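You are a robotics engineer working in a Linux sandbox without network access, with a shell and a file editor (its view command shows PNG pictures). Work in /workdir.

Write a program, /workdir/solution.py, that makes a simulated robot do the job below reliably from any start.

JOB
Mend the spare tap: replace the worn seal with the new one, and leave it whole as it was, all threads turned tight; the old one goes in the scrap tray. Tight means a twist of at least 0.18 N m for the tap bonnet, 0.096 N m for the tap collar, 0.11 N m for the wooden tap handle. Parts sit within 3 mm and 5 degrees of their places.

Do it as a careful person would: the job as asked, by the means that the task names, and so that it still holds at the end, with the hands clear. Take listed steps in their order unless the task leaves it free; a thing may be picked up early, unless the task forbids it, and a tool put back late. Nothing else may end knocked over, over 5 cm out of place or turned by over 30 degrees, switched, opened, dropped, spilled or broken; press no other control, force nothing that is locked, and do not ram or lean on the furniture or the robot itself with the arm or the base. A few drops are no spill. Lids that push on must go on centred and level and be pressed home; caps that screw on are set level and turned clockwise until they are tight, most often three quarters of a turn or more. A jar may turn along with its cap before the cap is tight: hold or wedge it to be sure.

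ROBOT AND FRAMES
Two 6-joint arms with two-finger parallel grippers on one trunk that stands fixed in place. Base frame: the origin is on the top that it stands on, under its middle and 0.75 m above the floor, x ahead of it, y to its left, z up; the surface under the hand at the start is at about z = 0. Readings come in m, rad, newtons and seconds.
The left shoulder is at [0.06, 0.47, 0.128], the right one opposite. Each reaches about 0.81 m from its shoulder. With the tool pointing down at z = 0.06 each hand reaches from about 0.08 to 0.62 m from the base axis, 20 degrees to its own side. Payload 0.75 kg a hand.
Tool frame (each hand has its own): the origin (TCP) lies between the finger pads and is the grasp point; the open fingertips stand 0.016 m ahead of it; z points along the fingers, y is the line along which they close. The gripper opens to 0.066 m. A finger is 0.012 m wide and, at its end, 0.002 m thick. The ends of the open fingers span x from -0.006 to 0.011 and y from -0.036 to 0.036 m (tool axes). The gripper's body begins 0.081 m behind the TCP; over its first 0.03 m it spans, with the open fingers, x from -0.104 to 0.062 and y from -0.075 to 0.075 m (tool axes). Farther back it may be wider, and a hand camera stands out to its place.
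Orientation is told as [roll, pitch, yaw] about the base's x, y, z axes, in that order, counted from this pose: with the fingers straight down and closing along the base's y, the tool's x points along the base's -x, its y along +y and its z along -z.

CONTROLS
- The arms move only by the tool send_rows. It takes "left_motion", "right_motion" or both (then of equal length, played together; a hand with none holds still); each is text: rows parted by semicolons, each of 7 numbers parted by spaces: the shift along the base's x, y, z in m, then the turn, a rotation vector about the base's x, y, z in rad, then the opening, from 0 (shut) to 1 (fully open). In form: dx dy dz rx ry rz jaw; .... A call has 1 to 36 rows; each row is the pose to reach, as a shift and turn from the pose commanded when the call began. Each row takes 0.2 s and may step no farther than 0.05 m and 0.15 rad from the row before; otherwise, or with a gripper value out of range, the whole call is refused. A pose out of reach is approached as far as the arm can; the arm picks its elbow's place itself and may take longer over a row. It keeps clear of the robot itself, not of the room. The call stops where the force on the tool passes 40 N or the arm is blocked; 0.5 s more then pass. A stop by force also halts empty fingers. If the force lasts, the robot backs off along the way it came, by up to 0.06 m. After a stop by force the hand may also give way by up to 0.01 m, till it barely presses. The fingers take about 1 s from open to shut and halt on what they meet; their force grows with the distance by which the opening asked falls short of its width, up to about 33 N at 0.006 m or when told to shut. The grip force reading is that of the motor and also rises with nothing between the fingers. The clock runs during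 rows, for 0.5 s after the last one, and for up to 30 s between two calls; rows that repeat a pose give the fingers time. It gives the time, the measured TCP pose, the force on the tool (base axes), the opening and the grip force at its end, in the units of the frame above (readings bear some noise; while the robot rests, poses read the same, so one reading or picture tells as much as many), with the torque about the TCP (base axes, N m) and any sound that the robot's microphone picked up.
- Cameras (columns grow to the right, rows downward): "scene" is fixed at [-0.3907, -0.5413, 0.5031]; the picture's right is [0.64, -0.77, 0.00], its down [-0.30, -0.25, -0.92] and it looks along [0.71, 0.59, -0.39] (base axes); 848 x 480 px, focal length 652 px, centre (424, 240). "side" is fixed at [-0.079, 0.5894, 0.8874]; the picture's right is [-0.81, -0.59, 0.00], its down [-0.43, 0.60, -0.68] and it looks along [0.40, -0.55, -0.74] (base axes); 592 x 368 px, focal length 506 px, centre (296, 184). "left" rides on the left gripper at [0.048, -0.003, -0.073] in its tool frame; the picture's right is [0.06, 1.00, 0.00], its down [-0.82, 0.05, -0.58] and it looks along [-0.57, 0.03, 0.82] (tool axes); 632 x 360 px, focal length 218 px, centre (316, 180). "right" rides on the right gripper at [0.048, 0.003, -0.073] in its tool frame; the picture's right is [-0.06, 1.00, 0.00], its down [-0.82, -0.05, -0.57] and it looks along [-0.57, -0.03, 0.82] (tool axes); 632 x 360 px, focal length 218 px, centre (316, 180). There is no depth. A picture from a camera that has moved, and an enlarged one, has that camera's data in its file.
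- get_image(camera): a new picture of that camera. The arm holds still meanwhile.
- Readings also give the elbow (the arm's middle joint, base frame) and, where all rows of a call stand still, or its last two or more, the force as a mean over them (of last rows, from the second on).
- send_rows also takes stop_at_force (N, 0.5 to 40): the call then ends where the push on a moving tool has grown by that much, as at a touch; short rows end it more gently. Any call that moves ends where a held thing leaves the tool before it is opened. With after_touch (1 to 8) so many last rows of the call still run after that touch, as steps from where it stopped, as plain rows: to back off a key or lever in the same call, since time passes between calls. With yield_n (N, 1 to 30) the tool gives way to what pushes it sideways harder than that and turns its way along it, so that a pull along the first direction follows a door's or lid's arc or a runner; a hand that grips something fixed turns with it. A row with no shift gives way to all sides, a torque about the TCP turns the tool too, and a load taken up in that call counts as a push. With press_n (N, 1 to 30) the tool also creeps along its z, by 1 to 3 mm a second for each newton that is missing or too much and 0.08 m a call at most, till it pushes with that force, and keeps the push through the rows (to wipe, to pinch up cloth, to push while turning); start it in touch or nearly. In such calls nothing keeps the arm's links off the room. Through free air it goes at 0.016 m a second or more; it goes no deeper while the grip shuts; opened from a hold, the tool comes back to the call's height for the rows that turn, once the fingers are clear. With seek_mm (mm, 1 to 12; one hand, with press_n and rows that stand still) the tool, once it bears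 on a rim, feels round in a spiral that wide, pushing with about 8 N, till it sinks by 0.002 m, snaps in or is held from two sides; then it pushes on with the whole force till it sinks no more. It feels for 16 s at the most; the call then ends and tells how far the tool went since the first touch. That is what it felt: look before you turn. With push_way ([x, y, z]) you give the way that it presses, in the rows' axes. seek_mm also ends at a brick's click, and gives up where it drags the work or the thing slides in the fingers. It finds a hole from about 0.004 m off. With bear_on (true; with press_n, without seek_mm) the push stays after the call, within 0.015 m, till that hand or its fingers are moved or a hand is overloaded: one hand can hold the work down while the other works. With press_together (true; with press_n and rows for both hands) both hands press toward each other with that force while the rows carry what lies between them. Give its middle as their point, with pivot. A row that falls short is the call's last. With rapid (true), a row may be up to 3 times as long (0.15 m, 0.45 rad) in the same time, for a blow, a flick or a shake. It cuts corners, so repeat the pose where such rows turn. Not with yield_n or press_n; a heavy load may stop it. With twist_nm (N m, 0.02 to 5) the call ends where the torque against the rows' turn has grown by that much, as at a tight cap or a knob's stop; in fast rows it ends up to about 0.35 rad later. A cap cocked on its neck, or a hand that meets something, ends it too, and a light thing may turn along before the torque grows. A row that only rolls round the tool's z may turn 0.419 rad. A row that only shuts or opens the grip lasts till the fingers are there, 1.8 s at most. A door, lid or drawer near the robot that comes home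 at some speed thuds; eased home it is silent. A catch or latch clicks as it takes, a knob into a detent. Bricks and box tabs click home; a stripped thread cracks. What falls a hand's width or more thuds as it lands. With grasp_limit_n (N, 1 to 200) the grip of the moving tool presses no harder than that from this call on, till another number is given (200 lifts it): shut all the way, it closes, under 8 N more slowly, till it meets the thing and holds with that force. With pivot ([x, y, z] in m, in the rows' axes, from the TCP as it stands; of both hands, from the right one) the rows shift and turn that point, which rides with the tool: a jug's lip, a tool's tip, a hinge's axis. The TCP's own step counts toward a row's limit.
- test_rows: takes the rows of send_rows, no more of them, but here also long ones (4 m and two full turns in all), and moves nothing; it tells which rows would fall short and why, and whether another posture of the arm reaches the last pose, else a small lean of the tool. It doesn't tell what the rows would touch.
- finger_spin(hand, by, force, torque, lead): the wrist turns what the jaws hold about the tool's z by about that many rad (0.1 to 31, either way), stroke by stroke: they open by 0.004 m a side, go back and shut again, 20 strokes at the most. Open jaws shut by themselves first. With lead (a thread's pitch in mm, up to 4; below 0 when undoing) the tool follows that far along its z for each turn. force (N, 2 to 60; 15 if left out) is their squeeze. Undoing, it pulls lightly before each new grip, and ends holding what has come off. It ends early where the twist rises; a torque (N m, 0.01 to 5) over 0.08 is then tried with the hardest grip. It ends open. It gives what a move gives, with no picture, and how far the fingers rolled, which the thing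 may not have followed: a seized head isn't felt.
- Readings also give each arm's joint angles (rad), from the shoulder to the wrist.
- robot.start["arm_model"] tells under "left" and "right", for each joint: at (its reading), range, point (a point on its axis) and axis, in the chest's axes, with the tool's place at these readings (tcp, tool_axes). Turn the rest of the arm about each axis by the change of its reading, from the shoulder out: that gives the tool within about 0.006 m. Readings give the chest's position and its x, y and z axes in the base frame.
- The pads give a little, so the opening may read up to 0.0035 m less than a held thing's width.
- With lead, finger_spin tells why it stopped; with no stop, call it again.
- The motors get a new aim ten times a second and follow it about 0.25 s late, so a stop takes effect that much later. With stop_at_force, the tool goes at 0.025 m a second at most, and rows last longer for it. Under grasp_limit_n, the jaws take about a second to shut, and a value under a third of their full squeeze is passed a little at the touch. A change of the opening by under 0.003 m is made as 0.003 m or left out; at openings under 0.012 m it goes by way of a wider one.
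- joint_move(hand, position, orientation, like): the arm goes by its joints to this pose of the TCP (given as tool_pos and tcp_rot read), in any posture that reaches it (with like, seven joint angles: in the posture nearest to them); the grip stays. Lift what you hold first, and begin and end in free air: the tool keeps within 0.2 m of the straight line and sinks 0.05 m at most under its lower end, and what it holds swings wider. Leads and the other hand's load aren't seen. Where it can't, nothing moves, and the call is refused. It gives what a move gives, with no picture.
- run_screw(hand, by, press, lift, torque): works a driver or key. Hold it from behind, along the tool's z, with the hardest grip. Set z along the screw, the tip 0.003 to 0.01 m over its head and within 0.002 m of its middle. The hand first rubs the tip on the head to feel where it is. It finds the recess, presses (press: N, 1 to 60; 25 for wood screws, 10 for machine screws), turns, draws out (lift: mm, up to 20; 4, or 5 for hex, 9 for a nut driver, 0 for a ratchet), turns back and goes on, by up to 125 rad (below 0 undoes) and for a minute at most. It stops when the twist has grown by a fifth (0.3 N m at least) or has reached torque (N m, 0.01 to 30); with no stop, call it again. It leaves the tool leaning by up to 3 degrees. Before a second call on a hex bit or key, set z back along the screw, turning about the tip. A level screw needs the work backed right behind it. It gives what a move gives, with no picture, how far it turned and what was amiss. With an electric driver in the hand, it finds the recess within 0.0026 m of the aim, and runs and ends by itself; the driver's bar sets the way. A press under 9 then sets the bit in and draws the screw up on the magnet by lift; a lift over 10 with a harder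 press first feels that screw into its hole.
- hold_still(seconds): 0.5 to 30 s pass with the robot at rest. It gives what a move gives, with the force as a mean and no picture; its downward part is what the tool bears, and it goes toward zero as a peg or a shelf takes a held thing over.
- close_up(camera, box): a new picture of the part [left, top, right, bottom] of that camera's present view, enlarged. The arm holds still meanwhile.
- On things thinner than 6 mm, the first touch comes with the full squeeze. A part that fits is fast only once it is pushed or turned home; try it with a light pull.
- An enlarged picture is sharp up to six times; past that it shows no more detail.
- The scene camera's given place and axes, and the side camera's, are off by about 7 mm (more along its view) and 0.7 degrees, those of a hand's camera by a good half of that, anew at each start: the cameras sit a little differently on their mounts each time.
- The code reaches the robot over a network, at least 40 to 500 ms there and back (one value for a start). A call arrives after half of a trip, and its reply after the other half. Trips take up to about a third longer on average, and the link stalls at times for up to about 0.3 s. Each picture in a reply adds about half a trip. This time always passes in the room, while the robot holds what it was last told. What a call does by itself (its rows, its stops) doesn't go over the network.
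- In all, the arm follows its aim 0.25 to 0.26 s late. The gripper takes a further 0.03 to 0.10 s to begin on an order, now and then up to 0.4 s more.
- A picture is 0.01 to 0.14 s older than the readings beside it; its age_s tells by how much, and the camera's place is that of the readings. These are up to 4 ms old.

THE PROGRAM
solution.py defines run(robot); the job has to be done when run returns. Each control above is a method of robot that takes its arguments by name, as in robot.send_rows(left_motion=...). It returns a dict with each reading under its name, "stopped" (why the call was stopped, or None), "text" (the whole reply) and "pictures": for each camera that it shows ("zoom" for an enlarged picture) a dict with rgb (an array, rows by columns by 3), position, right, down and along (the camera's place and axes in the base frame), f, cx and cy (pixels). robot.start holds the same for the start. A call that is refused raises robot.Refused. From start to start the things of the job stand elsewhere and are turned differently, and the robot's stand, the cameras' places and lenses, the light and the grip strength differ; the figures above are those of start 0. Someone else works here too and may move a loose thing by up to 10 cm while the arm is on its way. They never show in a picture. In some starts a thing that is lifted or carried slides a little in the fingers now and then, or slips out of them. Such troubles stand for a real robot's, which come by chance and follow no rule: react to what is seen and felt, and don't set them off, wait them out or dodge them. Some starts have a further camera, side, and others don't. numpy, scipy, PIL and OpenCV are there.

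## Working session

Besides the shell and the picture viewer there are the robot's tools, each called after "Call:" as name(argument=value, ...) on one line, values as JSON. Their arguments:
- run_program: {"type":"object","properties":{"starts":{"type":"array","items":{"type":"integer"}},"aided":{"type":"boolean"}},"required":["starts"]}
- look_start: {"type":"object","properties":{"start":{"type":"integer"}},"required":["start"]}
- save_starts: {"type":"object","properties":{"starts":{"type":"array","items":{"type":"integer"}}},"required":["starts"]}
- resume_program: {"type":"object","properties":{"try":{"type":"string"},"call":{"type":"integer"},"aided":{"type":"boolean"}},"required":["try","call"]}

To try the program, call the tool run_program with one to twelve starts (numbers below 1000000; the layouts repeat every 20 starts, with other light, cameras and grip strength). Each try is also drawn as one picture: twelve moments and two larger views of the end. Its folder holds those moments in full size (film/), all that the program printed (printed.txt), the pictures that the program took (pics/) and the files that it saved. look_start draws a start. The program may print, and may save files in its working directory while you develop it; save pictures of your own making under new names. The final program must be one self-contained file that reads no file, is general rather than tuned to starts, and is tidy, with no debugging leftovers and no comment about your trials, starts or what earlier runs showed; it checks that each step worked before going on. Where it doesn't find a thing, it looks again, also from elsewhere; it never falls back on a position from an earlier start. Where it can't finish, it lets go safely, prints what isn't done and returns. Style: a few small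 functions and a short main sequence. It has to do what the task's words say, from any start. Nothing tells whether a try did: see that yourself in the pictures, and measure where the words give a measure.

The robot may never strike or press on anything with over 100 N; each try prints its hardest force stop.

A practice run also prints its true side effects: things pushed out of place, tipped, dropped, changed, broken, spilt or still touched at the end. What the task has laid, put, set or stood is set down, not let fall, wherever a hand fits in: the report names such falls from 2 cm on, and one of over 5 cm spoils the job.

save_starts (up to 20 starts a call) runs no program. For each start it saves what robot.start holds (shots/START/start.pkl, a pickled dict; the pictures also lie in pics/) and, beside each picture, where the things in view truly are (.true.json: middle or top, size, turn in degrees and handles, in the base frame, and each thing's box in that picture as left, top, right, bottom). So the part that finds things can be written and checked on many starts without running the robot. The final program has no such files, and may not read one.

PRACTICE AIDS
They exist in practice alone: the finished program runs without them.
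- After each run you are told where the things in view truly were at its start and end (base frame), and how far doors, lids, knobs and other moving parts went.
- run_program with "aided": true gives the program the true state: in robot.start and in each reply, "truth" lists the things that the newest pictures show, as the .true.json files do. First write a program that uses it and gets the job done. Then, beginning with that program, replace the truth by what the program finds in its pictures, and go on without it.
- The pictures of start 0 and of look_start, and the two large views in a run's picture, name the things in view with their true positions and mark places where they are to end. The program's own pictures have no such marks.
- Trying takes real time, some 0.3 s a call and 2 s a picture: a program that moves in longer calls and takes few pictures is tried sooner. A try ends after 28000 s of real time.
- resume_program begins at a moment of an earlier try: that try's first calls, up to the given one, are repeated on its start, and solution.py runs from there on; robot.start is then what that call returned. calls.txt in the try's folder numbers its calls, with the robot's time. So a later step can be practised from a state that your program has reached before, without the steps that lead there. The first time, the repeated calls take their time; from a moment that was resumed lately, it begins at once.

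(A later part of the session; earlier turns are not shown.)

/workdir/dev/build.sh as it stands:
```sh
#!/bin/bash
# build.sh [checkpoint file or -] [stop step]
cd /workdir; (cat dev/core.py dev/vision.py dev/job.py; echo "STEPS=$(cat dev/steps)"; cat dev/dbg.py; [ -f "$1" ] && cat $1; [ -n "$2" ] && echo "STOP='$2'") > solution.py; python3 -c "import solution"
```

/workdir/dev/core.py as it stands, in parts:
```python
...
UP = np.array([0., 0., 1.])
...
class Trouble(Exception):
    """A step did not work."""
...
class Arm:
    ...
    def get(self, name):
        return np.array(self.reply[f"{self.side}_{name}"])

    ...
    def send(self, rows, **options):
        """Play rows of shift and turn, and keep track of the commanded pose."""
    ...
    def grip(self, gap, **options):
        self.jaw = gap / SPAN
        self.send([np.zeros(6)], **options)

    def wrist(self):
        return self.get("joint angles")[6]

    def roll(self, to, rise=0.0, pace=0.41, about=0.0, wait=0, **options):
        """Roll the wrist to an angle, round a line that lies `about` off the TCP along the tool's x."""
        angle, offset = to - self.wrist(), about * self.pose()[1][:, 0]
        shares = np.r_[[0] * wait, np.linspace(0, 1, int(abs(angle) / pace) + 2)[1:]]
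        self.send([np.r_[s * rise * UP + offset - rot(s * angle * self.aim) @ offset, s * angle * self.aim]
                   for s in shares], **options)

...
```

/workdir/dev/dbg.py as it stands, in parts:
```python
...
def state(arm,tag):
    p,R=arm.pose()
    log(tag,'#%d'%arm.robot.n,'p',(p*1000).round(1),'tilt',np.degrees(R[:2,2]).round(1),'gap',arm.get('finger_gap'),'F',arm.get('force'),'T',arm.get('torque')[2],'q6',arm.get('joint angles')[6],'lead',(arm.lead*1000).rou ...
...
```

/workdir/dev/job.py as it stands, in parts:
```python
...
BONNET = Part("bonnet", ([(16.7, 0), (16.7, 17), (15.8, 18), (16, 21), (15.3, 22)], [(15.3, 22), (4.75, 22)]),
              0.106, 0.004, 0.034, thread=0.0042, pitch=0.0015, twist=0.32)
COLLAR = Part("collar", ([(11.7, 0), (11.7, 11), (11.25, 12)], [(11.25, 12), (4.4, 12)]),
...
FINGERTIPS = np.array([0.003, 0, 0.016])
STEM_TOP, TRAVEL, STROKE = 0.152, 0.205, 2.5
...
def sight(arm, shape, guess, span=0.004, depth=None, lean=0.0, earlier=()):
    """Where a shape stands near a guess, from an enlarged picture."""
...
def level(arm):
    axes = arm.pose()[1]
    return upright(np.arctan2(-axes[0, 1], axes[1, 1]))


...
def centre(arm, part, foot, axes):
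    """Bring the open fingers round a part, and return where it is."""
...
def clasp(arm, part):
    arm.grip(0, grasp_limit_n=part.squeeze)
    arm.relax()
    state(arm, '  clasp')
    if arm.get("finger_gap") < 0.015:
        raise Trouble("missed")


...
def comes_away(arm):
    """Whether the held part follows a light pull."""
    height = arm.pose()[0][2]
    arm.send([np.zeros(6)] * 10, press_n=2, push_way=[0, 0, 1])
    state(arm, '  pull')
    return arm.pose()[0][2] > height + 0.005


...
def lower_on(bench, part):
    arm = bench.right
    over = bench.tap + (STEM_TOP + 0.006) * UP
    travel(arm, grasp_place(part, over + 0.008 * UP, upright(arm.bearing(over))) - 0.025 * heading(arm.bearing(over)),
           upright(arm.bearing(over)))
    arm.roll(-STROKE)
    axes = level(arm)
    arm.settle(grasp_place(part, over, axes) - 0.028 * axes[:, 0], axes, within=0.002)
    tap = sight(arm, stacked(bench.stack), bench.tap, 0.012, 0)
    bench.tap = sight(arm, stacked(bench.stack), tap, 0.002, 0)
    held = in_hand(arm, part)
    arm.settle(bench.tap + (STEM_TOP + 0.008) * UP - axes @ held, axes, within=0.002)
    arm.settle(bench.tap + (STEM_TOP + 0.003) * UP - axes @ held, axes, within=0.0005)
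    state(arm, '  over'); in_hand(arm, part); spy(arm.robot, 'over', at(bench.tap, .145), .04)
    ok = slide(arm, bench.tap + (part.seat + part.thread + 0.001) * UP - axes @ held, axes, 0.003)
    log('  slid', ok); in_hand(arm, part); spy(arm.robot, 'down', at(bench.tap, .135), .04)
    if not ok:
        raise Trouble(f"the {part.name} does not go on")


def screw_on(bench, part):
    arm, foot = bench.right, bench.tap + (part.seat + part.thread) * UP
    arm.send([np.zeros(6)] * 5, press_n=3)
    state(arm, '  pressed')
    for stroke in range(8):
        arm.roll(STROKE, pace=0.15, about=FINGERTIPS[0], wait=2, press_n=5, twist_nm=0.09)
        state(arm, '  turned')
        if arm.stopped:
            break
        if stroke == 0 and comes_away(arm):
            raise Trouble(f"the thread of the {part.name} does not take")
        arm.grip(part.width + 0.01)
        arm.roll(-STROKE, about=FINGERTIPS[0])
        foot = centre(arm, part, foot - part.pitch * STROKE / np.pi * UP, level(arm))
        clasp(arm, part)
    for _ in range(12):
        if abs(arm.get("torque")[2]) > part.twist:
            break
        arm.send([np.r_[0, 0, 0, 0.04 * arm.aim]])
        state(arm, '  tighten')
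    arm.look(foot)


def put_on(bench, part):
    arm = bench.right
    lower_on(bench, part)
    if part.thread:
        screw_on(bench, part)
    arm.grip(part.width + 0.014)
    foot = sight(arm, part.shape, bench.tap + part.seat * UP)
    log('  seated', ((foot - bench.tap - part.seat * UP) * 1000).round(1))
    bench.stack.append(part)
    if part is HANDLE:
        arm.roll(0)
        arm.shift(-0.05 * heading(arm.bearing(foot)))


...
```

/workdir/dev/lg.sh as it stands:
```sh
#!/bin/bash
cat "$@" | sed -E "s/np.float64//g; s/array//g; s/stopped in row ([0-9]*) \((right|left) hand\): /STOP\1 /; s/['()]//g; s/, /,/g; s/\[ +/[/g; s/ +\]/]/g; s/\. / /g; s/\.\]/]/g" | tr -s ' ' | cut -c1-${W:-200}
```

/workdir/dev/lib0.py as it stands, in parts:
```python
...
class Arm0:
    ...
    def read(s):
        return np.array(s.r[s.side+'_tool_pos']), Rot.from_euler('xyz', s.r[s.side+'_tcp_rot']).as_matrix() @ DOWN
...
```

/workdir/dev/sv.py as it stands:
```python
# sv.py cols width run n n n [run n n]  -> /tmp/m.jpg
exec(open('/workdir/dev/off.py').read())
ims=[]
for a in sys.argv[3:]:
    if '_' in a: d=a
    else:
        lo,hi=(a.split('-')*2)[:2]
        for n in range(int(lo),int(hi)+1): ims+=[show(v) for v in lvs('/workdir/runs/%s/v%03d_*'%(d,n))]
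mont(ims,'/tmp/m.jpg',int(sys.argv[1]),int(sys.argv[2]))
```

```bash
cd /workdir; grep -v slide runs/018_start0/log.txt | dev/lg.sh | cut -c1-150; sed -n '/put_on_seal/,/fetch_washer/p' runs/018_start0/log.txt | grep slide | dev/lg.sh | cut -c1-150
```

```text
== take_off_bonnet call 221 t 262.8
 fit v001 [214.8 -87 104.9] d [-0 0.2 -1] s 0.54 tool [5.8 -45 76.5] 
 fit v003 [214.7 -87 105.3] d [-0.1 -0.1 0.4] s 0.55 tool [3.4 0.6 68.1] 
 fit v004 [215 -87.1 105.3] d [0.3 -0.1 -0] s 0.66 tool [3.1 0.9 20.6] 
 fit v005 [215.1 -86.2 105.7] d [0.2 0.9 0.3] s 0.64 tool [2.8 0.7 19.7] 
 clasp #246 p [215.5 -89.4 126.5] tilt [0.1 -0.2] gap 0.0331 F [0.4 -1.7 -0.2] T -0.04 q6 2.499 lead [0 0 0] 
 turned #247 p [212.2 -88.1 126.7] tilt [-0 -0.1] gap 0.0331 F [0.5 -2.6 9.4] T -0.06 q6 -2.48 lead [1 -3 2] 
 fit v006 [215.2 -86.4 106.6] d [0.1 -0.2 -0.3] s 0.68 tool [2.6 -0.4 19.6] 
 clasp #258 p [215.6 -88.8 125.8] tilt [-0.5 -1] gap 0.0331 F [-1.5 -2.9 -0.4] T 0.02 q6 2.473 lead [0 0 0] 
 turned #259 p [212.6 -87.8 126] tilt [-0.7 -1.2] gap 0.0331 F [-1.1 -3.4 6.1] T -0.03 q6 -2.478 lead [1 2 -2] 
 fit v007 [215.3 -86.3 107.8] d [0.1 0.1 0] s 0.65 tool [2.7 -0.2 20.3] 
 clasp #268 p [215.6 -88.9 128.1] tilt [-0.1 -0.5] gap 0.0331 F [0.1 -0.9 -0.6] T 0.01 q6 2.473 lead [0 0 0] 
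 turned #269 p [211.6 -88.6 127.9] tilt [-0.1 -0.5] gap 0.0315 F [-2.7 -6.7 8.5] T -0.04 q6 -2.482 lead [2 -5 3] 
 fit v008 [215.4 -86.5 108.7] d [0.1 -0.2 -0.3] s 0.66 tool [2.6 -0.7 20.9] 
 clasp #278 p [215.4 -88.7 130.1] tilt [-0.1 -0.4] gap 0.0315 F [0 0.1 1.4] T 0.0 q6 2.482 lead [0 0 0] 
 turned #279 p [213.2 -87.4 131] tilt [-0.4 -0.5] gap 0.0315 F [0 -2.2 7.7] T -0.02 q6 -2.484 lead [1 2 -4] 
 pull #280 p [212.7 -89 134.9] tilt [-0.6 -1.1] gap 0.0315 F [-0.6 -1 -2.2] T 0.03 q6 -2.494 lead [0 0 -6] 
 fit v009 [215.1 -86.4 109.3] d [-0.3 0.1 -0.5] s 0.66 tool [3.5 0.5 21.6] 
 clasp #286 p [216 -90.3 130.4] tilt [-0.3 -0.7] gap 0.0315 F [0 0.7 -0.2] T 0.02 q6 2.487 lead [0 1 0] 
 turned #287 p [212 -88.2 130.1] tilt [-0.2 0.1] gap 0.0315 F [-1.1 -1 8.6] T -0.04 q6 -2.485 lead [1 -8 6] 
 pull #288 p [211.6 -89.5 135.9] tilt [-0.4 -0.6] gap 0.0315 F [0.1 0.5 -2.8] T -0.03 q6 -2.491 lead [0 -2 -6] 
 truth stand [217,-89,76] -87.0/0 bonnet [216,-89,173] -109.0/0
== park_bonnet call 303 t 356.5
 fit v010 [214.9 -87.2 162] d [0.9 0.4 0] s 0.70 tool [3.6 0.3 20.2] 
 in hand [4 0.2 20]
 set down #312 p [324.3 -501 19.1] tilt [0.4 -0.3] gap 0.0315 F [0.5 1 4.1] T -0.04 q6 0.063 lead [0 0 0] STOP10 the force on the tool changed by as m
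 fit v011 [321.1 -500.8 -1] d [0.8 -0.5 -0.2] s 0.71 tool [3.5 0.3 20.4] 
 truth stand [217,-89,76] -87.0/0 bonnet [321,-503,11] 30.0/0
== take_off_washer call 318 t 375.9
 fit v012 [213.8 -87.7 119.5] d [-1.1 -0.6 2.2] s 0.58 tool [6.5 -44 62.2] 
 fit v014 [214.3 -87.8 118.6] d [0.4 -0.1 -0.9] s 0.47 tool [2.5 -0.2 56.2] 
 fit v015 [214.5 -88 118.6] d [0.3 -0.2 0] s 0.55 tool [4.1 0.6 18.4] 
 clasp #340 p [216.1 -84.2 136.8] tilt [0.2 0.9] gap 0.0213 F [0.4 1.6 -1.1] T -0.01 q6 0.045 lead [0 0 0] 
 truth stand [217,-89,76] -87.0/0 washer [216,-89,161] -80.0/1
== park_washer call 353 t 404.2
 fit v016 [214.5 -87.5 158.5] d [-0.4 -1.1 -0.8] s 0.58 tool [3.9 0.3 19.2] 
 in hand [4.2 -0 18.8]
 set down #362 p [265.8 -501.4 18.7] tilt [1.4 -0.4] gap 0.0213 F [-1.7 -0.1 5.9] T -0.04 q6 0.056 lead [0 0 0] STOP10 the force on the tool changed b
 fit v017 [262.3 -500.8 0.1] d [0.5 -0 0.2] s 0.70 tool [4.2 0.4 18.7] 
 truth stand [217,-89,76] -87.0/0 washer [263,-503,3] -156.0/0
== take_off_seal call 368 t 422.6
 fit v018 [221.2 -85.4 115.3] d [6.6 2.6 4] s 0.50 tool [29 -38.5 59.8] 
 fit v020 [220.7 -88.5 112.7] d [-0.4 -3 -2.6] s 0.48 tool [20.9 -0.3 54.2] 
 fit v021 [220.1 -88.3 112.7] d [-0.6 0.2 0] s 0.44 tool [5.6 0.9 17.9] 
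 clasp #390 p [220.7 -84.8 131.4] tilt [6.9 -24.8] gap 0.0217 F [-1.2 3.6 -0.7] T -0.01 q6 -0.01 lead [0 1 -1] 
 truth stand [217,-89,76] -87.0/0 new [195,-315,27] -108.0/0 worn [217,-89,161] -85.0/1
== scrap call 408 t 456.3
 in tray #415 p [235 113.4 27] tilt [0.5 -0.9] gap 0.0217 F [0.3 -2.2 -0.3] T 0.0 q6 0.005 lead [0 0 0] STOP9 the force on the tool changed by as much
 truth stand [217,-89,76] -87.0/0 scrap [233,118,4] -73.0/None
== fetch_seal call 422 t 474.4
 fit v022 [194.2 -313.4 24.1] d [-0.8 1.6 0.1] s 0.69 tool [-0.5 -45.2 61.2] 
 fit v024 [194 -313.8 24.3] d [-0.2 -0.4 0.3] s 0.59 tool [4.5 -0.3 57] 
 fit v025 [193.8 -313.8 24.3] d [-0.2 0 0] s 0.67 tool [3.1 -0 18.4] 
 clasp #439 p [195.6 -311.2 42.4] tilt [-0.1 -0.1] gap 0.0217 F [-0.1 0.3 1.4] T -0.02 q6 0.056 lead [0 0 0] 
 truth stand [217,-89,76] -87.0/0 new [195,-315,40] -108.0/0 worn [229,119,7] -73.0/0
== put_on_seal call 443 t 491.4
 fit v026 [215.6 -86.8 -0.7] d [1.1 1.2 0] s 0.71 tool [33 -1.9 174.9] 
 fit v027 [215.5 -86.7 -0.7] d [-0.1 0 0] s 0.58 tool [33 -1.9 174.8] 
 fit v028 [192.6 -104.9 155.3] d [0.4 -0.5 -1] s 0.74 tool [2.8 0.3 19] 
 in hand [3.1 0.6 19]
 over #458 p [212.4 -87.6 173.7] tilt [0.1 0.2] gap 0.0217 F [0.8 3.2 1.9] T 0.0 q6 -2.496 lead [-4 0 6] 
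 fit v029 [215.3 -86.3 154.7] d [0.4 -0.4 -1] s 0.75 tool [2.7 0.3 19.2] 
 in hand [3.1 0.5 19]
 spy v030 over stand [217,-89,76] -87.0/0 new [216,-88,158] 58.0/0 worn [229,119,7] -73.0/0
 slid True
 fit v031 [215.5 -86.7 111.2] d [0.3 -0.3 -2.2] s 0.57 tool [2.3 0.2 20.4] 
 in hand [3.1 0.4 20.2]
 spy v032 down stand [217,-89,76] -87.0/0 new [217,-89,116] 57.0/0 worn [229,119,7] -73.0/0
 fit v033 [215.7 -86.4 112] d [0.2 0.3 0.7] s 0.65 tool [3.4 0.9 18.7] 
 seated [0.2 0.3 0.7]
 truth stand [217,-89,76] -87.0/0 new [217,-89,115] 58.0/0 worn [229,119,7] -73.0/0
== fetch_washer call 482 t 520.6
 fit v034 [262 -500 1] d [-0.3 0.7 0.9] s 0.68 tool [-0.3 -45.1 62.6] 
 fit v036 [262.2 -500.4 0.6] d [0.2 -0.4 -0.4] s 0.59 tool [2.9 -3.8 56.1] 
 fit v037 [261.7 -500.6 0.6] d [-0.5 -0.2 0] s 0.69 tool [3.2 -0 17.7] 
 clasp #501 p [263.9 -501.5 17.5] tilt [0.6 -0.1] gap 0.0213 F [1.3 1.2 1.8] T 0.0 q6 0.049 lead [2 1 0] 
 truth stand [217,-89,76] -87.0/0 washer [263,-502,18] -155.0/0
== put_on_washer call 506 t 542.8
 fit v038 [215.4 -86.8 -0.7] d [-0.1 -0 0] s 0.79 tool [31.5 -0.3 176.3] 
 fit v039 [215.4 -86.8 -0.7] d [-0 -0.1 0] s 0.62 tool [31.5 -0.3 176.3] 
 fit v040 [192 -102.9 157.7] d [-0.4 -0.7 0.1] s 0.58 tool [1.7 0.3 18.2] 
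 in hand [2.3 0.3 17.9]
 over #525 p [213.5 -87.8 172.8] tilt [0.1 0.2] gap 0.0213 F [-0.2 2 0.1] T 0.01 q6 -2.482 lead [0 1 -1] 
 fit v041 [215.5 -86.8 154.4] d [-0.6 -0.7 -0.4] s 0.58 tool [1.5 0.2 18.5] 
 in hand [2.1 0.3 18.4]
 spy v042 over stand [217,-89,76] -87.0/0 washer [217,-89,158] 66.0/1
 slid True
 fit v043 [215.1 -86.6 118.7] d [-0.5 -0.6 0] s 0.45 tool [1.6 0.3 18.4] 
 in hand [2.3 0.2 18]
 spy v044 down stand [217,-89,76] -87.0/0 washer [216,-88,122] 67.0/1
 fit v045 [218.6 -84.8 122.7] d [3.2 2 5.3] s 0.30 tool [5.1 0.4 12.3] 
 truth stand [217,-89,76] -87.0/0 washer [216,-89,121] 67.0/0
 slide [-0.8 1.8 -38] #461 p [213.5 -89.8 169.3] tilt [0 0.1] gap 0.0217 F [0 1.1 2.2] T -0.02 q6 -2.501 lead [0 9 3] 
 slide [-1.3 1 -37.9] #462 p [214 -89 169.2] tilt [0.1 0.2] gap 0.0217 F [0.9 0.2 2.3] T -0.01 q6 -2.494 lead [4 16 5] 
 slide [-0.1 -0.2 -33.3] #463 p [212.8 -87.8 164.6] tilt [-0.2 -0.2] gap 0.0217 F [-0.5 -1.5 0.2] T 0.05 q6 -2.492 lead [3 11 6] 
 slide [0.8 -1.2 -32.3] #464 p [211.9 -86.8 163.7] tilt [0.1 -0] gap 0.0217 F [1.8 2.4 1.6] T 0.01 q6 -2.492 lead [0 -2 9] 
 slide [-0.4 -0.2 -29.7] #465 p [213.1 -87.8 161] tilt [-0.1 0] gap 0.0217 F [1.4 3.8 1.6] T 0.0 q6 -2.499 lead [0 -6 7] 
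 slide [-0.3 0.9 -26.9] #466 p [213 -88.8 158.2] tilt [-0.1 -0.1] gap 0.0217 F [0.3 3.6 1.5] T 0.01 q6 -2.499 lead [2 -3 5] 
 slide [0.4 0.3 -24.1] #467 p [212.3 -88.3 155.4] tilt [-0 0.1] gap 0.0217 F [0.3 2.4 1.2] T 0.0 q6 -2.489 lead [1 6 5] 
 slide [0.3 0.5 -22.3] #468 p [212.4 -88.5 153.6] tilt [0.1 -0] gap 0.0217 F [-1.3 -1.2 0.7] T -0.01 q6 -2.489 lead [0 13 5] 
 slide [0.2 0.2 -20.5] #469 p [212.5 -88.2 151.8] tilt [0.1 0.1] gap 0.0217 F [0.1 1.1 0.9] T -0.02 q6 -2.489 lead [0 15 5] 
 slide [0.1 -0.1 -18.6] #470 p [212.6 -87.9 149.9] tilt [0.1 0.1] gap 0.0217 F [0.5 0.7 1.6] T -0.04 q6 -2.492 lead [-1 15 6] 
 slide [0.6 0.6 -16] #471 p [212.1 -88.6 147.3] tilt [-0.2 0] gap 0.0217 F [0.2 0.7 1.9] T -0.02 q6 -2.505 lead [-2 16 4] 
 slide [0.1 0.5 -13.4] #472 p [212.6 -88.4 144.7] tilt [-0.1 -0] gap 0.0217 F [-0.9 0.9 2.3] T 0.02 q6 -2.505 lead [0 16 5] 
 slide [-0.6 -0.4 -10.6] #473 p [213.3 -87.6 141.9] tilt [0.1 -0] gap 0.0217 F [-0.2 1 1.9] T -0.01 q6 -2.494 lead [1 13 8] 
 slide [-0.5 -0 -8.1] #474 p [213.2 -88 139.4] tilt [0.2 0] gap 0.0217 F [0.1 0.7 2.5] T 0.0 q6 -2.492 lead [2 12 7] 
 slide [-0.3 0.4 -6.4] #475 p [213 -88.4 137.7] tilt [-0 -0.3] gap 0.0217 F [-0.3 0.4 1.5] T -0.02 q6 -2.492 lead [2 14 6] 
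 slide [-0.1 -0.1 -3.7] #476 p [212.7 -87.9 135] tilt [0.1 -0] gap 0.0217 F [0.6 -0.1 1.7] T 0.01 q6 -2.492 lead [2 12 6] 
 slide [-0.1 0.2 -1.8] #477 p [212.8 -88.1 133.1] tilt [0.1 0.1] gap 0.0217 F [0.3 0 1.1] T 0.02 q6 -2.492 lead [2 13 6] 
 slide [-0.1 0.2 -0.1] #478 p [212.7 -88.1 131.4] tilt [0 0] gap 0.0217 F [0.5 0.2 1.7] T 0.01 q6 -2.492 lead [2 13 6] 
```

```bash
cd /workdir; python3 dev/sv.py 4 480 018_start0 18 20 21 27 28 29 30 31 33 39 40 43 45 17 25 10
```

```text
(no output)
```

View /tmp/m.jpg

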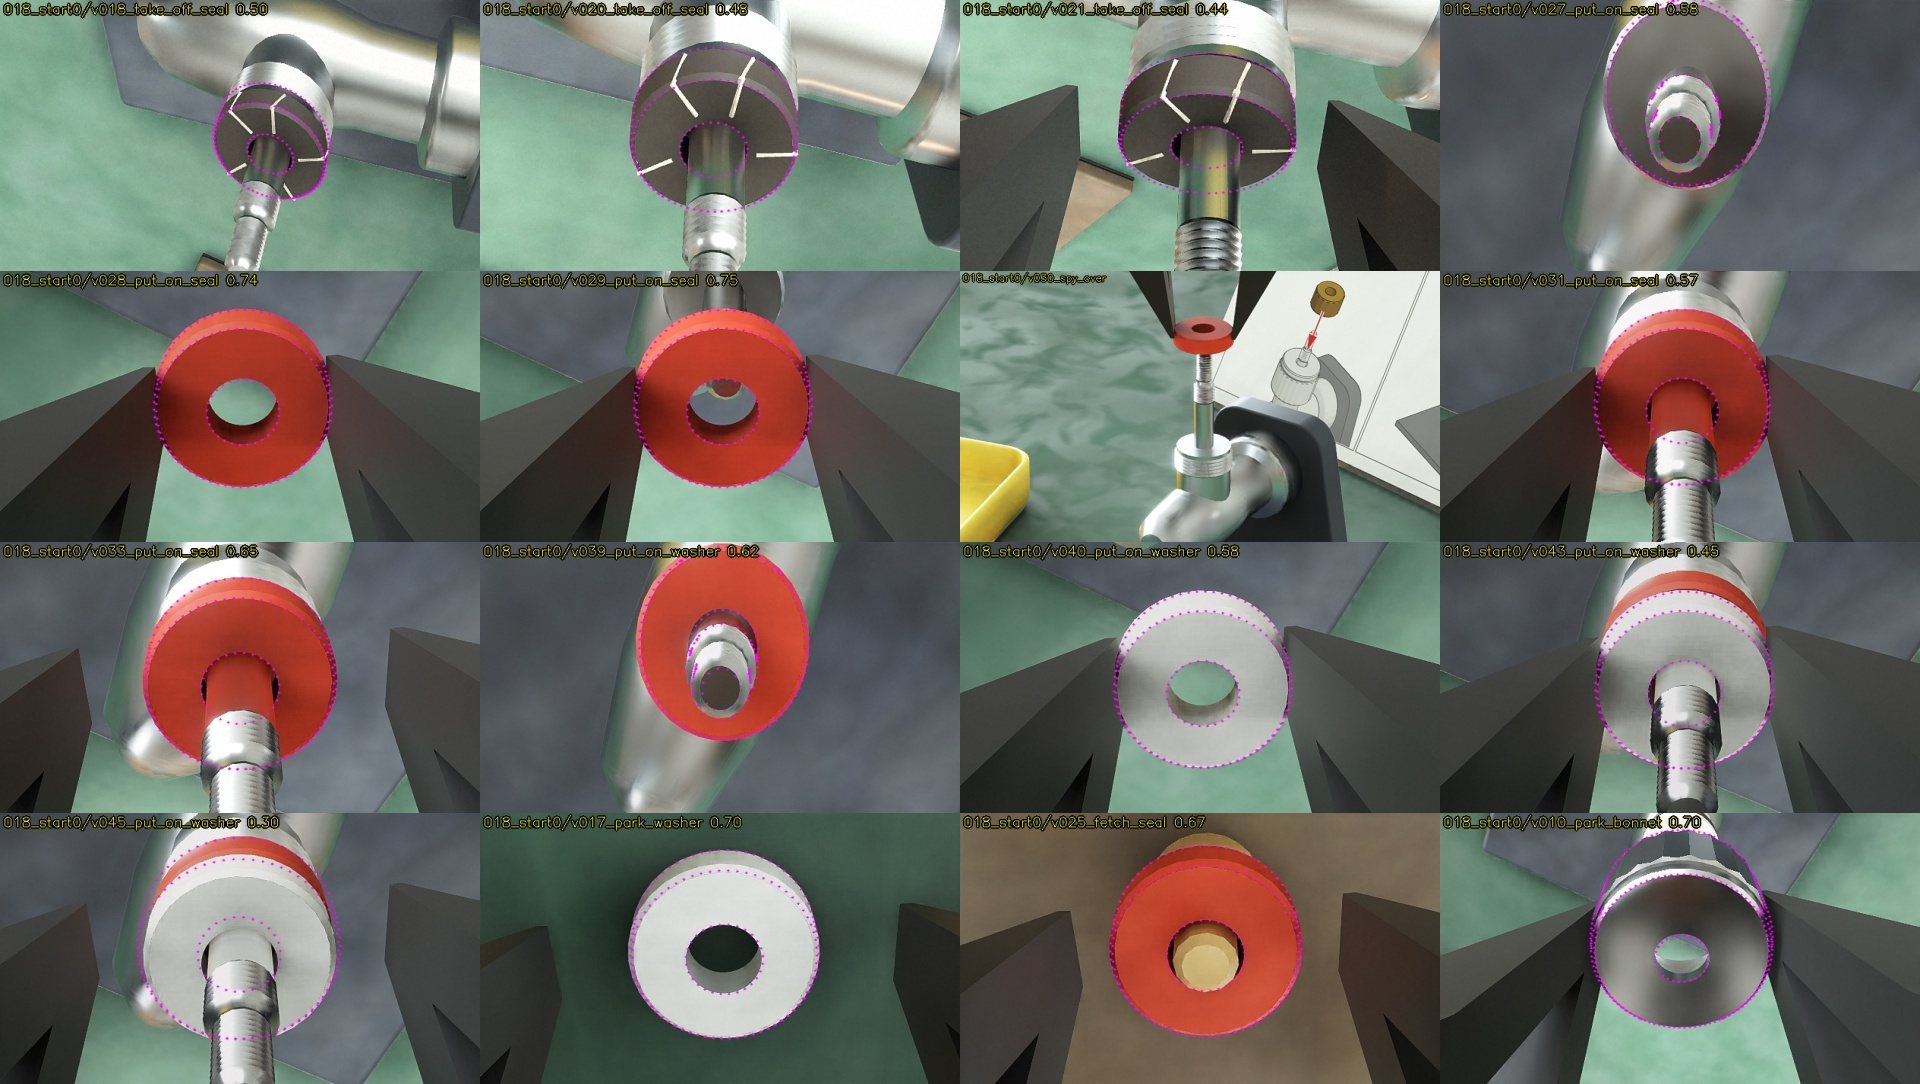

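```bash
cd /workdir; python3 - <<'E'
s=open('dev/job.py').read()
s=s.replace("foot = sight(arm, part.shape, bench.tap + part.seat * UP)","foot = sight(arm, part.shape, bench.tap + part.seat * UP, depth=0.004 if part.thread else 0)")
s=s.replace("0.028 * axes[:, 0]","0.022 * axes[:, 0]")
s=s.replace("[np.zeros(6)] * 10, press_n=2","[np.zeros(6)] * 14, press_n=2").replace("> height + 0.005","> height + 0.004")
open('dev/job.py','w').write(s)
E
head -3 runs/018_start0/calls.txt | cut -c1-200; tail -2 runs/018_start0/calls.txt | cut -c1-200; ls runs/018_start0/cp_*; dev/build.sh runs/018_start0/cp_*put_on_washer*
```

```text
1 1.2 s send_rows
2 2.5 s send_rows
3 3.5 s send_rows
546 574.9 s send_rows
547 575.0 s close_up
runs/018_start0/cp_06_take_off_bonnet_call221.txt
runs/018_start0/cp_07_park_bonnet_call303.txt
runs/018_start0/cp_08_take_off_washer_call318.txt
runs/018_start0/cp_09_park_washer_call353.txt
runs/018_start0/cp_10_take_off_seal_call368.txt
runs/018_start0/cp_11_scrap_call408.txt
runs/018_start0/cp_12_fetch_seal_call422.txt
runs/018_start0/cp_13_put_on_seal_call443.txt
runs/018_start0/cp_14_fetch_washer_call482.txt
runs/018_start0/cp_15_put_on_washer_call506.txt
```

Call:
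resume_program(try="018_start0", call=506, aided=true)

```text
start 0: the program ran to its end; ended at 705 s after 143 calls; force stops 0; side effects: tap bonnet is still touched; picture: runs/019_start0/film.png
truly, at the start (base frame, m): spare tap stand middle [0.217, -0.089, 0.076], turned -87.0 degrees; new seal middle [0.195, -0.315, 0.027], turned -108.0 degrees; tap bonnet middle [0.217, -0.089, 0.117], turned -87.0 degrees; tap collar middle [0.217, -0.089, 0.14], turned -87.0 degrees; wooden tap handle middle [0.217, -0.089, 0.193], turned -87.0 degrees; tap scrap top [0.232, 0.118, 0.004], turned -73.0 degrees; spare tap leaflet middle [0.49, -0.146, 0.133], turned -100.0 degrees; seal board middle [0.195, -0.315, 0.017], turned -108.0 degrees
truly, at the end (base frame, m): spare tap stand middle [0.217, -0.089, 0.076], turned -87.0 degrees; new seal middle [0.217, -0.089, 0.115], turned 58.0 degrees; friction washer middle [0.217, -0.089, 0.121], turned 67.0 degrees; tap bonnet middle [0.217, -0.089, 0.117], turned -114.0 degrees; tap collar middle [0.381, -0.503, 0.006], turned 102.0 degrees; wooden tap handle middle [0.518, -0.523, 0.047], turned -41.0 degrees; worn seal middle [0.229, 0.119, 0.007], turned -73.0 degrees; tap scrap top [0.233, 0.118, 0.004], turned -73.0 degrees; scrap tray middle [0.233, 0.118, 0.013], turned -73.0 degrees; seal board middle [0.196, -0.314, 0.017], turned -108.0 degrees; spare tap leaflet middle [0.49, -0.146, 0.133], turned -100.0 degrees
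~~~~~~~^^^^^^^^^^^^^
  File "solution.py", line 610, in screw_on
    arm.look(foot)
    ~~~~~~~~^^^^^^
  File "solution.py", line 144, in look
    box = View(self.picture, *self.camera(*self.pose())).box(points, margin)
  File "solution.py", line 83, in box
    room = margin * self.scale(points)[:, None]
                    ~~~~~~~~~~~~~~~~~~^^^^^^^^^
IndexError: invalid index to scalar variable.
```

```bash
cd /workdir; sed -n '/put_on_bonnet/,/Traceback/p' runs/019_start0/log.txt | dev/lg.sh | cut -c1-190
```

```text
== put_on_bonnet call 571 t 597.8
 fit v013 [215.7 -86.4 -0.7] d [0.4 0.3 0] s 0.55 tool [26.9 -2.1 178.7] 
 fit v014 [215.7 -86.3 -0.7] d [-0 0.1 0] s 0.48 tool [27 -2.2 178.6] 
 fit v015 [199.5 -99.1 158.9] d [1.3 0.8 0.7] s 0.67 tool [3.9 0.1 19.3] 
 in hand [4.6 0.1 19.3]
 over #586 p [212 -88.7 173.2] tilt [0.1 0.3] gap 0.0315 F [1.8 3.7 0.3] T -0.04 q6 -2.48 lead [0 -1 6] 
 fit v016 [215.5 -86.8 153.7] d [1 0.2 0.5] s 0.67 tool [3.6 0.3 19.6] 
 in hand [3.9 0.4 19.5]
 spy v017 over stand [217,-89,76] -87.0/0 bonnet [217,-89,165] -111.0/1
 slide [0 -0 -42.7] #589 p [211.8 -88.8 172.5] tilt [0.1 0.4] gap 0.0315 F [0.1 0.9 1] T -0.05 q6 -2.48 lead [0 13 6] 
 slide [0.1 0 -39.2] #590 p [211.7 -88.8 169] tilt [-0.1 -0.2] gap 0.0315 F [-0.4 -1.1 -0.3] T 0.0 q6 -2.48 lead [0 11 6] 
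 slide [-0.4 -0.8 -38.2] #591 p [212.2 -88 168] tilt [0 0.1] gap 0.0315 F [1.5 2 -0.4] T 0.0 q6 -2.484 lead [0 7 10] 
 slide [0.2 0.2 -34.6] #592 p [211.6 -89 164.4] tilt [-0.1 -0] gap 0.0315 F [1.8 3.1 1.2] T 0.02 q6 -2.484 lead [0 1 6] 
 slide [0.1 0.6 -31.3] #593 p [211.7 -89.3 161.1] tilt [-0.1 -0] gap 0.0315 F [0.7 0.6 0.4] T -0.05 q6 -2.477 lead [0 6 5] 
 slide [-0.1 0.8 -30] #594 p [211.9 -89.5 159.8] tilt [0 -0.2] gap 0.0315 F [-0.5 -0.7 0.8] T -0.03 q6 -2.475 lead [1 14 4] 
 slide [-0.2 0.2 -28] #595 p [212 -88.9 157.8] tilt [0.1 -0.1] gap 0.0315 F [0.5 1.1 1.1] T 0.02 q6 -2.482 lead [1 15 6] 
 slide [-0.3 -0.7 -25.3] #596 p [212.2 -88.1 155.1] tilt [0.1 -0] gap 0.0315 F [0.8 0.5 1.7] T 0.01 q6 -2.484 lead [1 12 8] 
 slide [-0.3 -0.1 -23.4] #597 p [212.1 -88.7 153.2] tilt [0 0] gap 0.0315 F [0.2 1 1.2] T 0.04 q6 -2.48 lead [1 7 7] 
 slide [0.1 0.3 -20.2] #598 p [211.8 -89.1 150] tilt [0.1 -0.1] gap 0.0315 F [-0.1 0.7 1.1] T -0.03 q6 -2.48 lead [1 8 6] 
 slide [0.4 0.7 -17.1] #599 p [211.5 -89.4 146.9] tilt [0.1 0.1] gap 0.0315 F [1.4 1.6 1.1] T 0.01 q6 -2.478 lead [0 11 5] 
 slide [0 0.2 -15.8] #600 p [211.8 -88.9 145.6] tilt [0.1 0.2] gap 0.0315 F [0.7 1 0.8] T -0.01 q6 -2.478 lead [0 14 6] 
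 slide [0.6 -0.6 -12.8] #601 p [211.3 -88.1 142.6] tilt [-0.2 0.1] gap 0.0315 F [-0.5 1 2] T 0.01 q6 -2.48 lead [-2 11 7] 
 slide [0.2 -0.3 -9.9] #602 p [211.7 -88.5 139.7] tilt [-0.4 -0.3] gap 0.0315 F [-0.2 -1.6 0.2] T -0.01 q6 -2.48 lead [-2 10 8] 
 slide [-0.4 0.8 -6] #603 p [212.3 -89.6 135.8] tilt [-0.1 -0.3] gap 0.0315 F [2.6 5.4 -0.7] T 0.0 q6 -2.478 lead [1 -9 6] 
 slide [0.2 -0.7 -5.1] #604 p [211.6 -88 134.9] tilt [0.3 0.2] gap 0.0315 F [1.7 3.4 -0.4] T -0.05 q6 -2.475 lead [0 0 8] 
 slide [0.6 -0.1 -3.8] #605 p [211.2 -88.7 133.6] tilt [0.1 0.1] gap 0.0315 F [0.2 -0.3 0.4] T 0.02 q6 -2.478 lead [-2 13 6] 
 slide [-0 0.7 -2.8] #606 p [211.8 -89.4 132.6] tilt [-0 0.1] gap 0.0315 F [0.2 0.5 0.6] T -0.02 q6 -2.48 lead [-1 17 5] 
 slide [0.3 0.1 0.4] #607 p [211.6 -88.9 129.5] tilt [-0.1 0.2] gap 0.0315 F [0.2 1.3 5.2] T 0.03 q6 -2.48 lead [-1 14 6] 
 slid True
 fit v018 [215.3 -86.6 109.8] d [1.2 0.6 0.3] s 0.62 tool [3.7 0.2 19.9] 
 in hand [4.3 0.2 19.7]
 spy v019 down stand [217,-89,76] -87.0/0 bonnet [217,-89,121] -111.0/0
 pressed #610 p [211.6 -88.9 129.5] tilt [-0.1 0.2] gap 0.0315 F [-0.9 0.2 2.9] T 0.0 q6 -2.48 lead [0 0 0] 
 turned #611 p [215.7 -90.3 127.6] tilt [0.8 -0.3] gap 0.0315 F [0.7 1.9 1.5] T 0.05 q6 2.492 lead [0 3 1] 
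 pull #612 p [215.6 -90.3 127.6] tilt [0.8 -0.3] gap 0.0315 F [2.1 4 -6.4] T 0.01 q6 2.496 lead [0 2 0] 
 fit v020 [215.6 -86.6 108.9] d [-0.1 -0.3 0.6] s 0.61 tool [2.4 -0.2 20.3] 
 clasp #622 p [213.1 -88.1 129.2] tilt [-0.1 -0] gap 0.0315 F [0.8 1.7 0.3] T -0.03 q6 -2.496 lead [0 0 0] 
 turned #623 p [215.2 -89.1 127] tilt [1 0.7] gap 0.0315 F [-2.4 -3.2 6.5] T 0.04 q6 2.499 lead [0 -10 6] 
 fit v021 [215.5 -86.5 107.7] d [-0.1 0.1 0] s 0.60 tool [2.4 -0.9 20] 
 clasp #632 p [212.3 -88.5 127.5] tilt [0 -0.2] gap 0.0315 F [0.1 0.2 0.4] T 0.02 q6 -2.496 lead [0 0 0] 
 turned #633 p [215.7 -90 125.6] tilt [1 -0.2] gap 0.0315 F [-1.4 -3.9 8.6] T 0.05 q6 2.496 lead [0 -2 6] 
 fit v022 [215.2 -86.5 106.2] d [-0.3 -0 -0.3] s 0.62 tool [1.6 -0.2 20.3] 
 clasp #645 p [213.2 -87.8 126.3] tilt [-0.1 -0] gap 0.0315 F [-0.7 -2 -0.1] T 0.05 q6 -2.499 lead [0 0 0] 
 turned #646 p [216.6 -87 125.1] tilt [1.1 0.3] gap 0.0315 F [-0.2 0.6 -0.3] T -0.22 q6 1.319 lead [0 0 0] STOP29 the torque grew by the amount asked; the commanded pose is
 tighten #647 p [216.6 -87 125.1] tilt [1.1 0.3] gap 0.0315 F [-0.8 -0.6 -0.1] T 0.06 q6 1.318 lead [0 0 0] 
 tighten #648 p [216.6 -87.1 125.1] tilt [1.1 0.2] gap 0.0315 F [0.3 -1.5 0.5] T 0.31 q6 1.335 lead [0 0 0] 
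 tighten #649 p [216.6 -87.1 125.1] tilt [1.2 0.2] gap 0.0315 F [-0.4 -2.2 0.5] T 0.35 q6 1.363 lead [0 0 0] 
 truth stand [217,-89,76] -87.0/0 bonnet [217,-89,117] -114.0/0
Traceback most recent call last:
```

```bash
cd /workdir; cp solution.py /tmp/keep_solution.py; cat > solution.py <<'E'
import numpy as np
def run(robot):
    def step(a,**kw):
        r=robot.send_rows(right_motion="0 0 0 0 0 %.4f 0"%-a,**kw)
        s=[l for l in r['text'].split('\n') if not l.startswith(('left','right','chest','clock'))]
        T={t['name']:t['yaw'] for t in r.get('truth',[])}
        with open('log.txt','a') as f: print(a,r['right_joint angles'][6],r['right_torque'][2],r['right_finger_gap'],r['right_force'],s,T.get('tap bonnet'),T.get('spare tap stand'),file=f)
        return r
    def look():
        r=robot.close_up(camera='scene',box=[400,220,560,320]);T={t['name']:t['yaw'] for t in r.get('truth',[])}
        with open('log.txt','a') as f: print('   ',T.get('tap bonnet'),T.get('spare tap stand'),file=f)
    look()
    for k in range(12): step(-.025)
    look()
    for k in range(30):
        step(.04)
        if k%5==4: look()
E
tail -1 runs/019_start0/calls.txt
```

```text
649 705.1 s send_rows
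```

Call:
resume_program(try="019_start0", call=649, aided=true)

```text
start 0: the program ran to its end; ended at 737 s after 50 calls; force stops 0; side effects: tap bonnet is still touched; picture: runs/020_start0/film.png
truly, at the start (base frame, m): spare tap stand middle [0.217, -0.089, 0.076], turned -87.0 degrees; new seal middle [0.195, -0.315, 0.027], turned -108.0 degrees; tap bonnet middle [0.217, -0.089, 0.117], turned -87.0 degrees; tap collar middle [0.217, -0.089, 0.14], turned -87.0 degrees; wooden tap handle middle [0.217, -0.089, 0.193], turned -87.0 degrees; tap scrap top [0.232, 0.118, 0.004], turned -73.0 degrees; spare tap leaflet middle [0.49, -0.146, 0.133], turned -100.0 degrees; seal board middle [0.195, -0.315, 0.017], turned -108.0 degrees
truly, at the end (base frame, m): spare tap stand middle [0.215, -0.091, 0.076], turned -85.0 degrees; new seal middle [0.215, -0.092, 0.115], turned 60.0 degrees; tap bonnet middle [0.215, -0.091, 0.117], turned -119.0 degrees; tap collar middle [0.381, -0.503, 0.006], turned 102.0 degrees; wooden tap handle middle [0.518, -0.523, 0.047], turned -41.0 degrees; worn seal middle [0.229, 0.119, 0.007], turned -73.0 degrees; tap scrap top [0.233, 0.118, 0.004], turned -73.0 degrees; scrap tray middle [0.233, 0.118, 0.013], turned -73.0 degrees; seal board middle [0.196, -0.314, 0.017], turned -108.0 degrees; spare tap leaflet middle [0.49, -0.146, 0.133], turned -100.0 degrees
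```

```bash
cd /workdir; cat runs/020_start0/log.txt | cut -c1-160
```

```text
    -114.0 -87.0
-0.025 1.365 0.15 0.0315 [0.4, 0.1, -0.8] [] -115.0 -87.0
-0.025 1.365 0.01 0.0315 [0.2, 0.5, 0.1] [] -115.0 -87.0
-0.025 1.365 -0.21 0.0315 [-0.2, -0.1, 0.5] [] -115.0 -87.0
-0.025 1.346 -0.26 0.0315 [-0.7, -0.1, 1.6] [] -113.0 -87.0
-0.025 1.318 -0.18 0.0315 [-0.2, 1.6, 1.7] [] -112.0 -87.0
-0.025 1.278 -0.15 0.0315 [0.4, 1.1, 3.6] [] -110.0 -87.0
-0.025 1.248 -0.1 0.0315 [-0.4, 1.2, 1.1] [] -108.0 -87.0
-0.025 1.227 -0.11 0.0315 [0.2, 0.2, -0.2] [] -107.0 -87.0
-0.025 1.199 -0.1 0.0315 [-0.1, -0.4, -0.5] [] -105.0 -87.0
-0.025 1.171 -0.05 0.0315 [0.4, 0.4, -0.3] [] -104.0 -87.0
-0.025 1.143 -0.05 0.0315 [-0.7, -0.2, -0.5] [] -102.0 -87.0
-0.025 1.108 -0.03 0.0315 [-0.1, 0.9, 3.8] [] -100.0 -87.0
    -100.0 -87.0
0.04 1.138 0.06 0.0315 [-0.4, 0.3, 6.3] [] -102.0 -87.0
0.04 1.175 0.03 0.0315 [0.0, 1.4, 5.0] [] -104.0 -87.0
0.04 1.21 0.06 0.0315 [0.2, -0.6, 0.4] [] -106.0 -87.0
0.04 1.248 0.17 0.0315 [-0.2, -1.6, 0.3] [] -108.0 -87.0
0.04 1.285 0.26 0.0315 [-0.8, -1.2, 0.3] [] -110.0 -87.0
    -110.0 -87.0
0.04 1.318 0.24 0.0315 [-0.3, -2.3, 1.1] [] -112.0 -87.0
0.04 1.353 0.34 0.0315 [-0.5, -1.1, -0.2] [] -114.0 -87.0
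0.04 1.382 0.41 0.0315 [0.1, -2.6, -0.1] [] -115.0 -87.0
0.04 1.421 0.46 0.0315 [1.0, -1.5, -0.1] [] -117.0 -87.0
0.04 1.452 0.57 0.0315 [0.4, -1.1, -0.4] [] -118.0 -87.0
    -118.0 -87.0
0.04 1.487 0.61 0.0315 [-0.3, -1.4, 1.7] [] -119.0 -87.0
0.04 1.517 0.64 0.0315 [0.1, -1.5, 2.2] [] -120.0 -87.0
0.04 1.58 0.51 0.0323 [0.9, -0.3, 0.1] [] -120.0 -87.0
0.04 1.625 0.48 0.0323 [0.5, 0.9, -0.1] [] -120.0 -87.0
0.04 1.67 0.39 0.0327 [-1.1, -2.0, -0.3] [] -120.0 -87.0
    -120.0 -87.0
0.04 1.714 0.37 0.0327 [-1.2, -2.3, 0.3] [] -120.0 -87.0
0.04 1.759 0.37 0.0327 [0.3, 1.5, 0.3] [] -120.0 -87.0
0.04 1.831 0.09 0.0323 [-0.1, 4.2, 0.4] [] -120.0 -87.0
0.04 1.861 0.13 0.0319 [0.0, 2.1, 0.1] [] -120.0 -87.0
0.04 1.909 0.09 0.0315 [-0.9, 4.9, -0.8] [] -120.0 -87.0
    -120.0 -87.0
0.04 1.939 0.18 0.0312 [-0.5, 3.9, -0.1] [] -120.0 -87.0
0.04 1.967 0.2 0.0312 [-1.2, 3.8, -0.2] [] -120.0 -87.0
0.04 1.993 0.28 0.0312 [-0.6, 6.1, 0.6] [] -121.0 -87.0
0.04 2.04 0.41 0.0312 [-0.1, 5.6, 0.0] [] -121.0 -87.0
0.04 2.066 0.36 0.0312 [0.9, 5.8, 0.7] [] -121.0 -87.0
    -121.0 -87.0
0.04 2.133 0.23 0.0304 [-0.5, 5.6, -0.5] [] -120.0 -86.0
0.04 2.168 0.22 0.0304 [-0.9, 8.0, -0.2] [] -121.0 -86.0
0.04 2.201 0.27 0.0296 [0.5, 10.6, 0.7] [] -121.0 -86.0
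0.04 2.278 -0.07 0.0277 [-0.3, 10.9, -0.1] [] -119.0 -85.0
0.04 2.309 0.04 0.0274 [-1.6, 9.7, 0.5] [] -119.0 -85.0
    -119.0 -85.0
```

```bash
cd /workdir; python3 - <<'E'
s=open('dev/job.py').read()
a=s.index("def screw_on(");b=s.index("def put_on(")
s=s[:a]+'''def turn_in(arm, part, pace):
    """One clockwise stroke under a light push. True once the part resists with its full twist."""
    while arm.wrist() < STROKE - 0.1:
        arm.roll(min(arm.wrist() + 32 * pace, STROKE), pace=pace, about=FINGERTIPS[0], wait=3, press_n=5, twist_nm=0.1)
        state(arm, '  turned')
        twists = []
        while (twists or arm.stopped) and len(twists) < 14 and arm.wrist() < STROKE + 0.3:
            arm.send([np.r_[0, 0, 0, 0.025 * arm.aim]])
            twists.append(arm.get("torque")[2])
            state(arm, '  tighten')
            if len(twists) > 1 and np.mean(twists[-2:]) > part.twist:
                return True
    return False


def screw_on(bench, part):
    arm, foot = bench.right, bench.tap + (part.seat + part.thread) * UP
    rise = part.pitch * STROKE / np.pi
    for stroke in range(1, 10):
        if turn_in(arm, part, 0.3 if (stroke + 1) * rise < part.thread else 0.07):
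            return
        if stroke == 1 and comes_away(arm):
            raise Trouble(f"the thread of the {part.name} does not take")
        arm.grip(part.width + 0.01)
        arm.roll(-STROKE, about=FINGERTIPS[0])
        foot = centre(arm, part, foot - rise * UP, level(arm))
        clasp(arm, part)
    raise Trouble(f"the {part.name} does not get tight")


'''+s[b:]
s=s.replace("thread=0.0042, pitch=0.0015","thread=0.0045, pitch=0.0015")
open('dev/job.py','w').write(s)
E
dev/build.sh runs/019_start0/cp_*put_on_bonnet*; ls runs/019_start0/cp_*
```

```text
runs/019_start0/cp_15_put_on_washer_call506.txt
runs/019_start0/cp_16_fetch_bonnet_call548.txt
runs/019_start0/cp_17_put_on_bonnet_call571.txt
```

Call:
resume_program(try="019_start0", call=571, aided=true)

```text
start 0: the program ran to its end; ended at 857 s after 193 calls; force stops 0; side effects: none; picture: runs/021_start0/film.png
truly, at the start (base frame, m): spare tap stand middle [0.217, -0.089, 0.076], turned -87.0 degrees; new seal middle [0.195, -0.315, 0.027], turned -108.0 degrees; tap bonnet middle [0.217, -0.089, 0.117], turned -87.0 degrees; tap collar middle [0.217, -0.089, 0.14], turned -87.0 degrees; wooden tap handle middle [0.217, -0.089, 0.193], turned -87.0 degrees; tap scrap top [0.232, 0.118, 0.004], turned -73.0 degrees; spare tap leaflet middle [0.49, -0.146, 0.133], turned -100.0 degrees; seal board middle [0.195, -0.315, 0.017], turned -108.0 degrees
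truly, at the end (base frame, m): spare tap stand middle [0.217, -0.088, 0.076], turned -87.0 degrees; new seal middle [0.216, -0.088, 0.115], turned 59.0 degrees; tap bonnet middle [0.217, -0.088, 0.117], turned -130.0 degrees; tap collar middle [0.217, -0.088, 0.14], turned -35.0 degrees; wooden tap handle middle [0.518, -0.523, 0.047], turned -41.0 degrees; worn seal middle [0.229, 0.119, 0.007], turned -73.0 degrees; tap scrap top [0.233, 0.118, 0.004], turned -73.0 degrees; seal board middle [0.196, -0.314, 0.017], turned -108.0 degrees; spare tap leaflet middle [0.49, -0.146, 0.133], turned -100.0 degrees
Not done: lost sight
```

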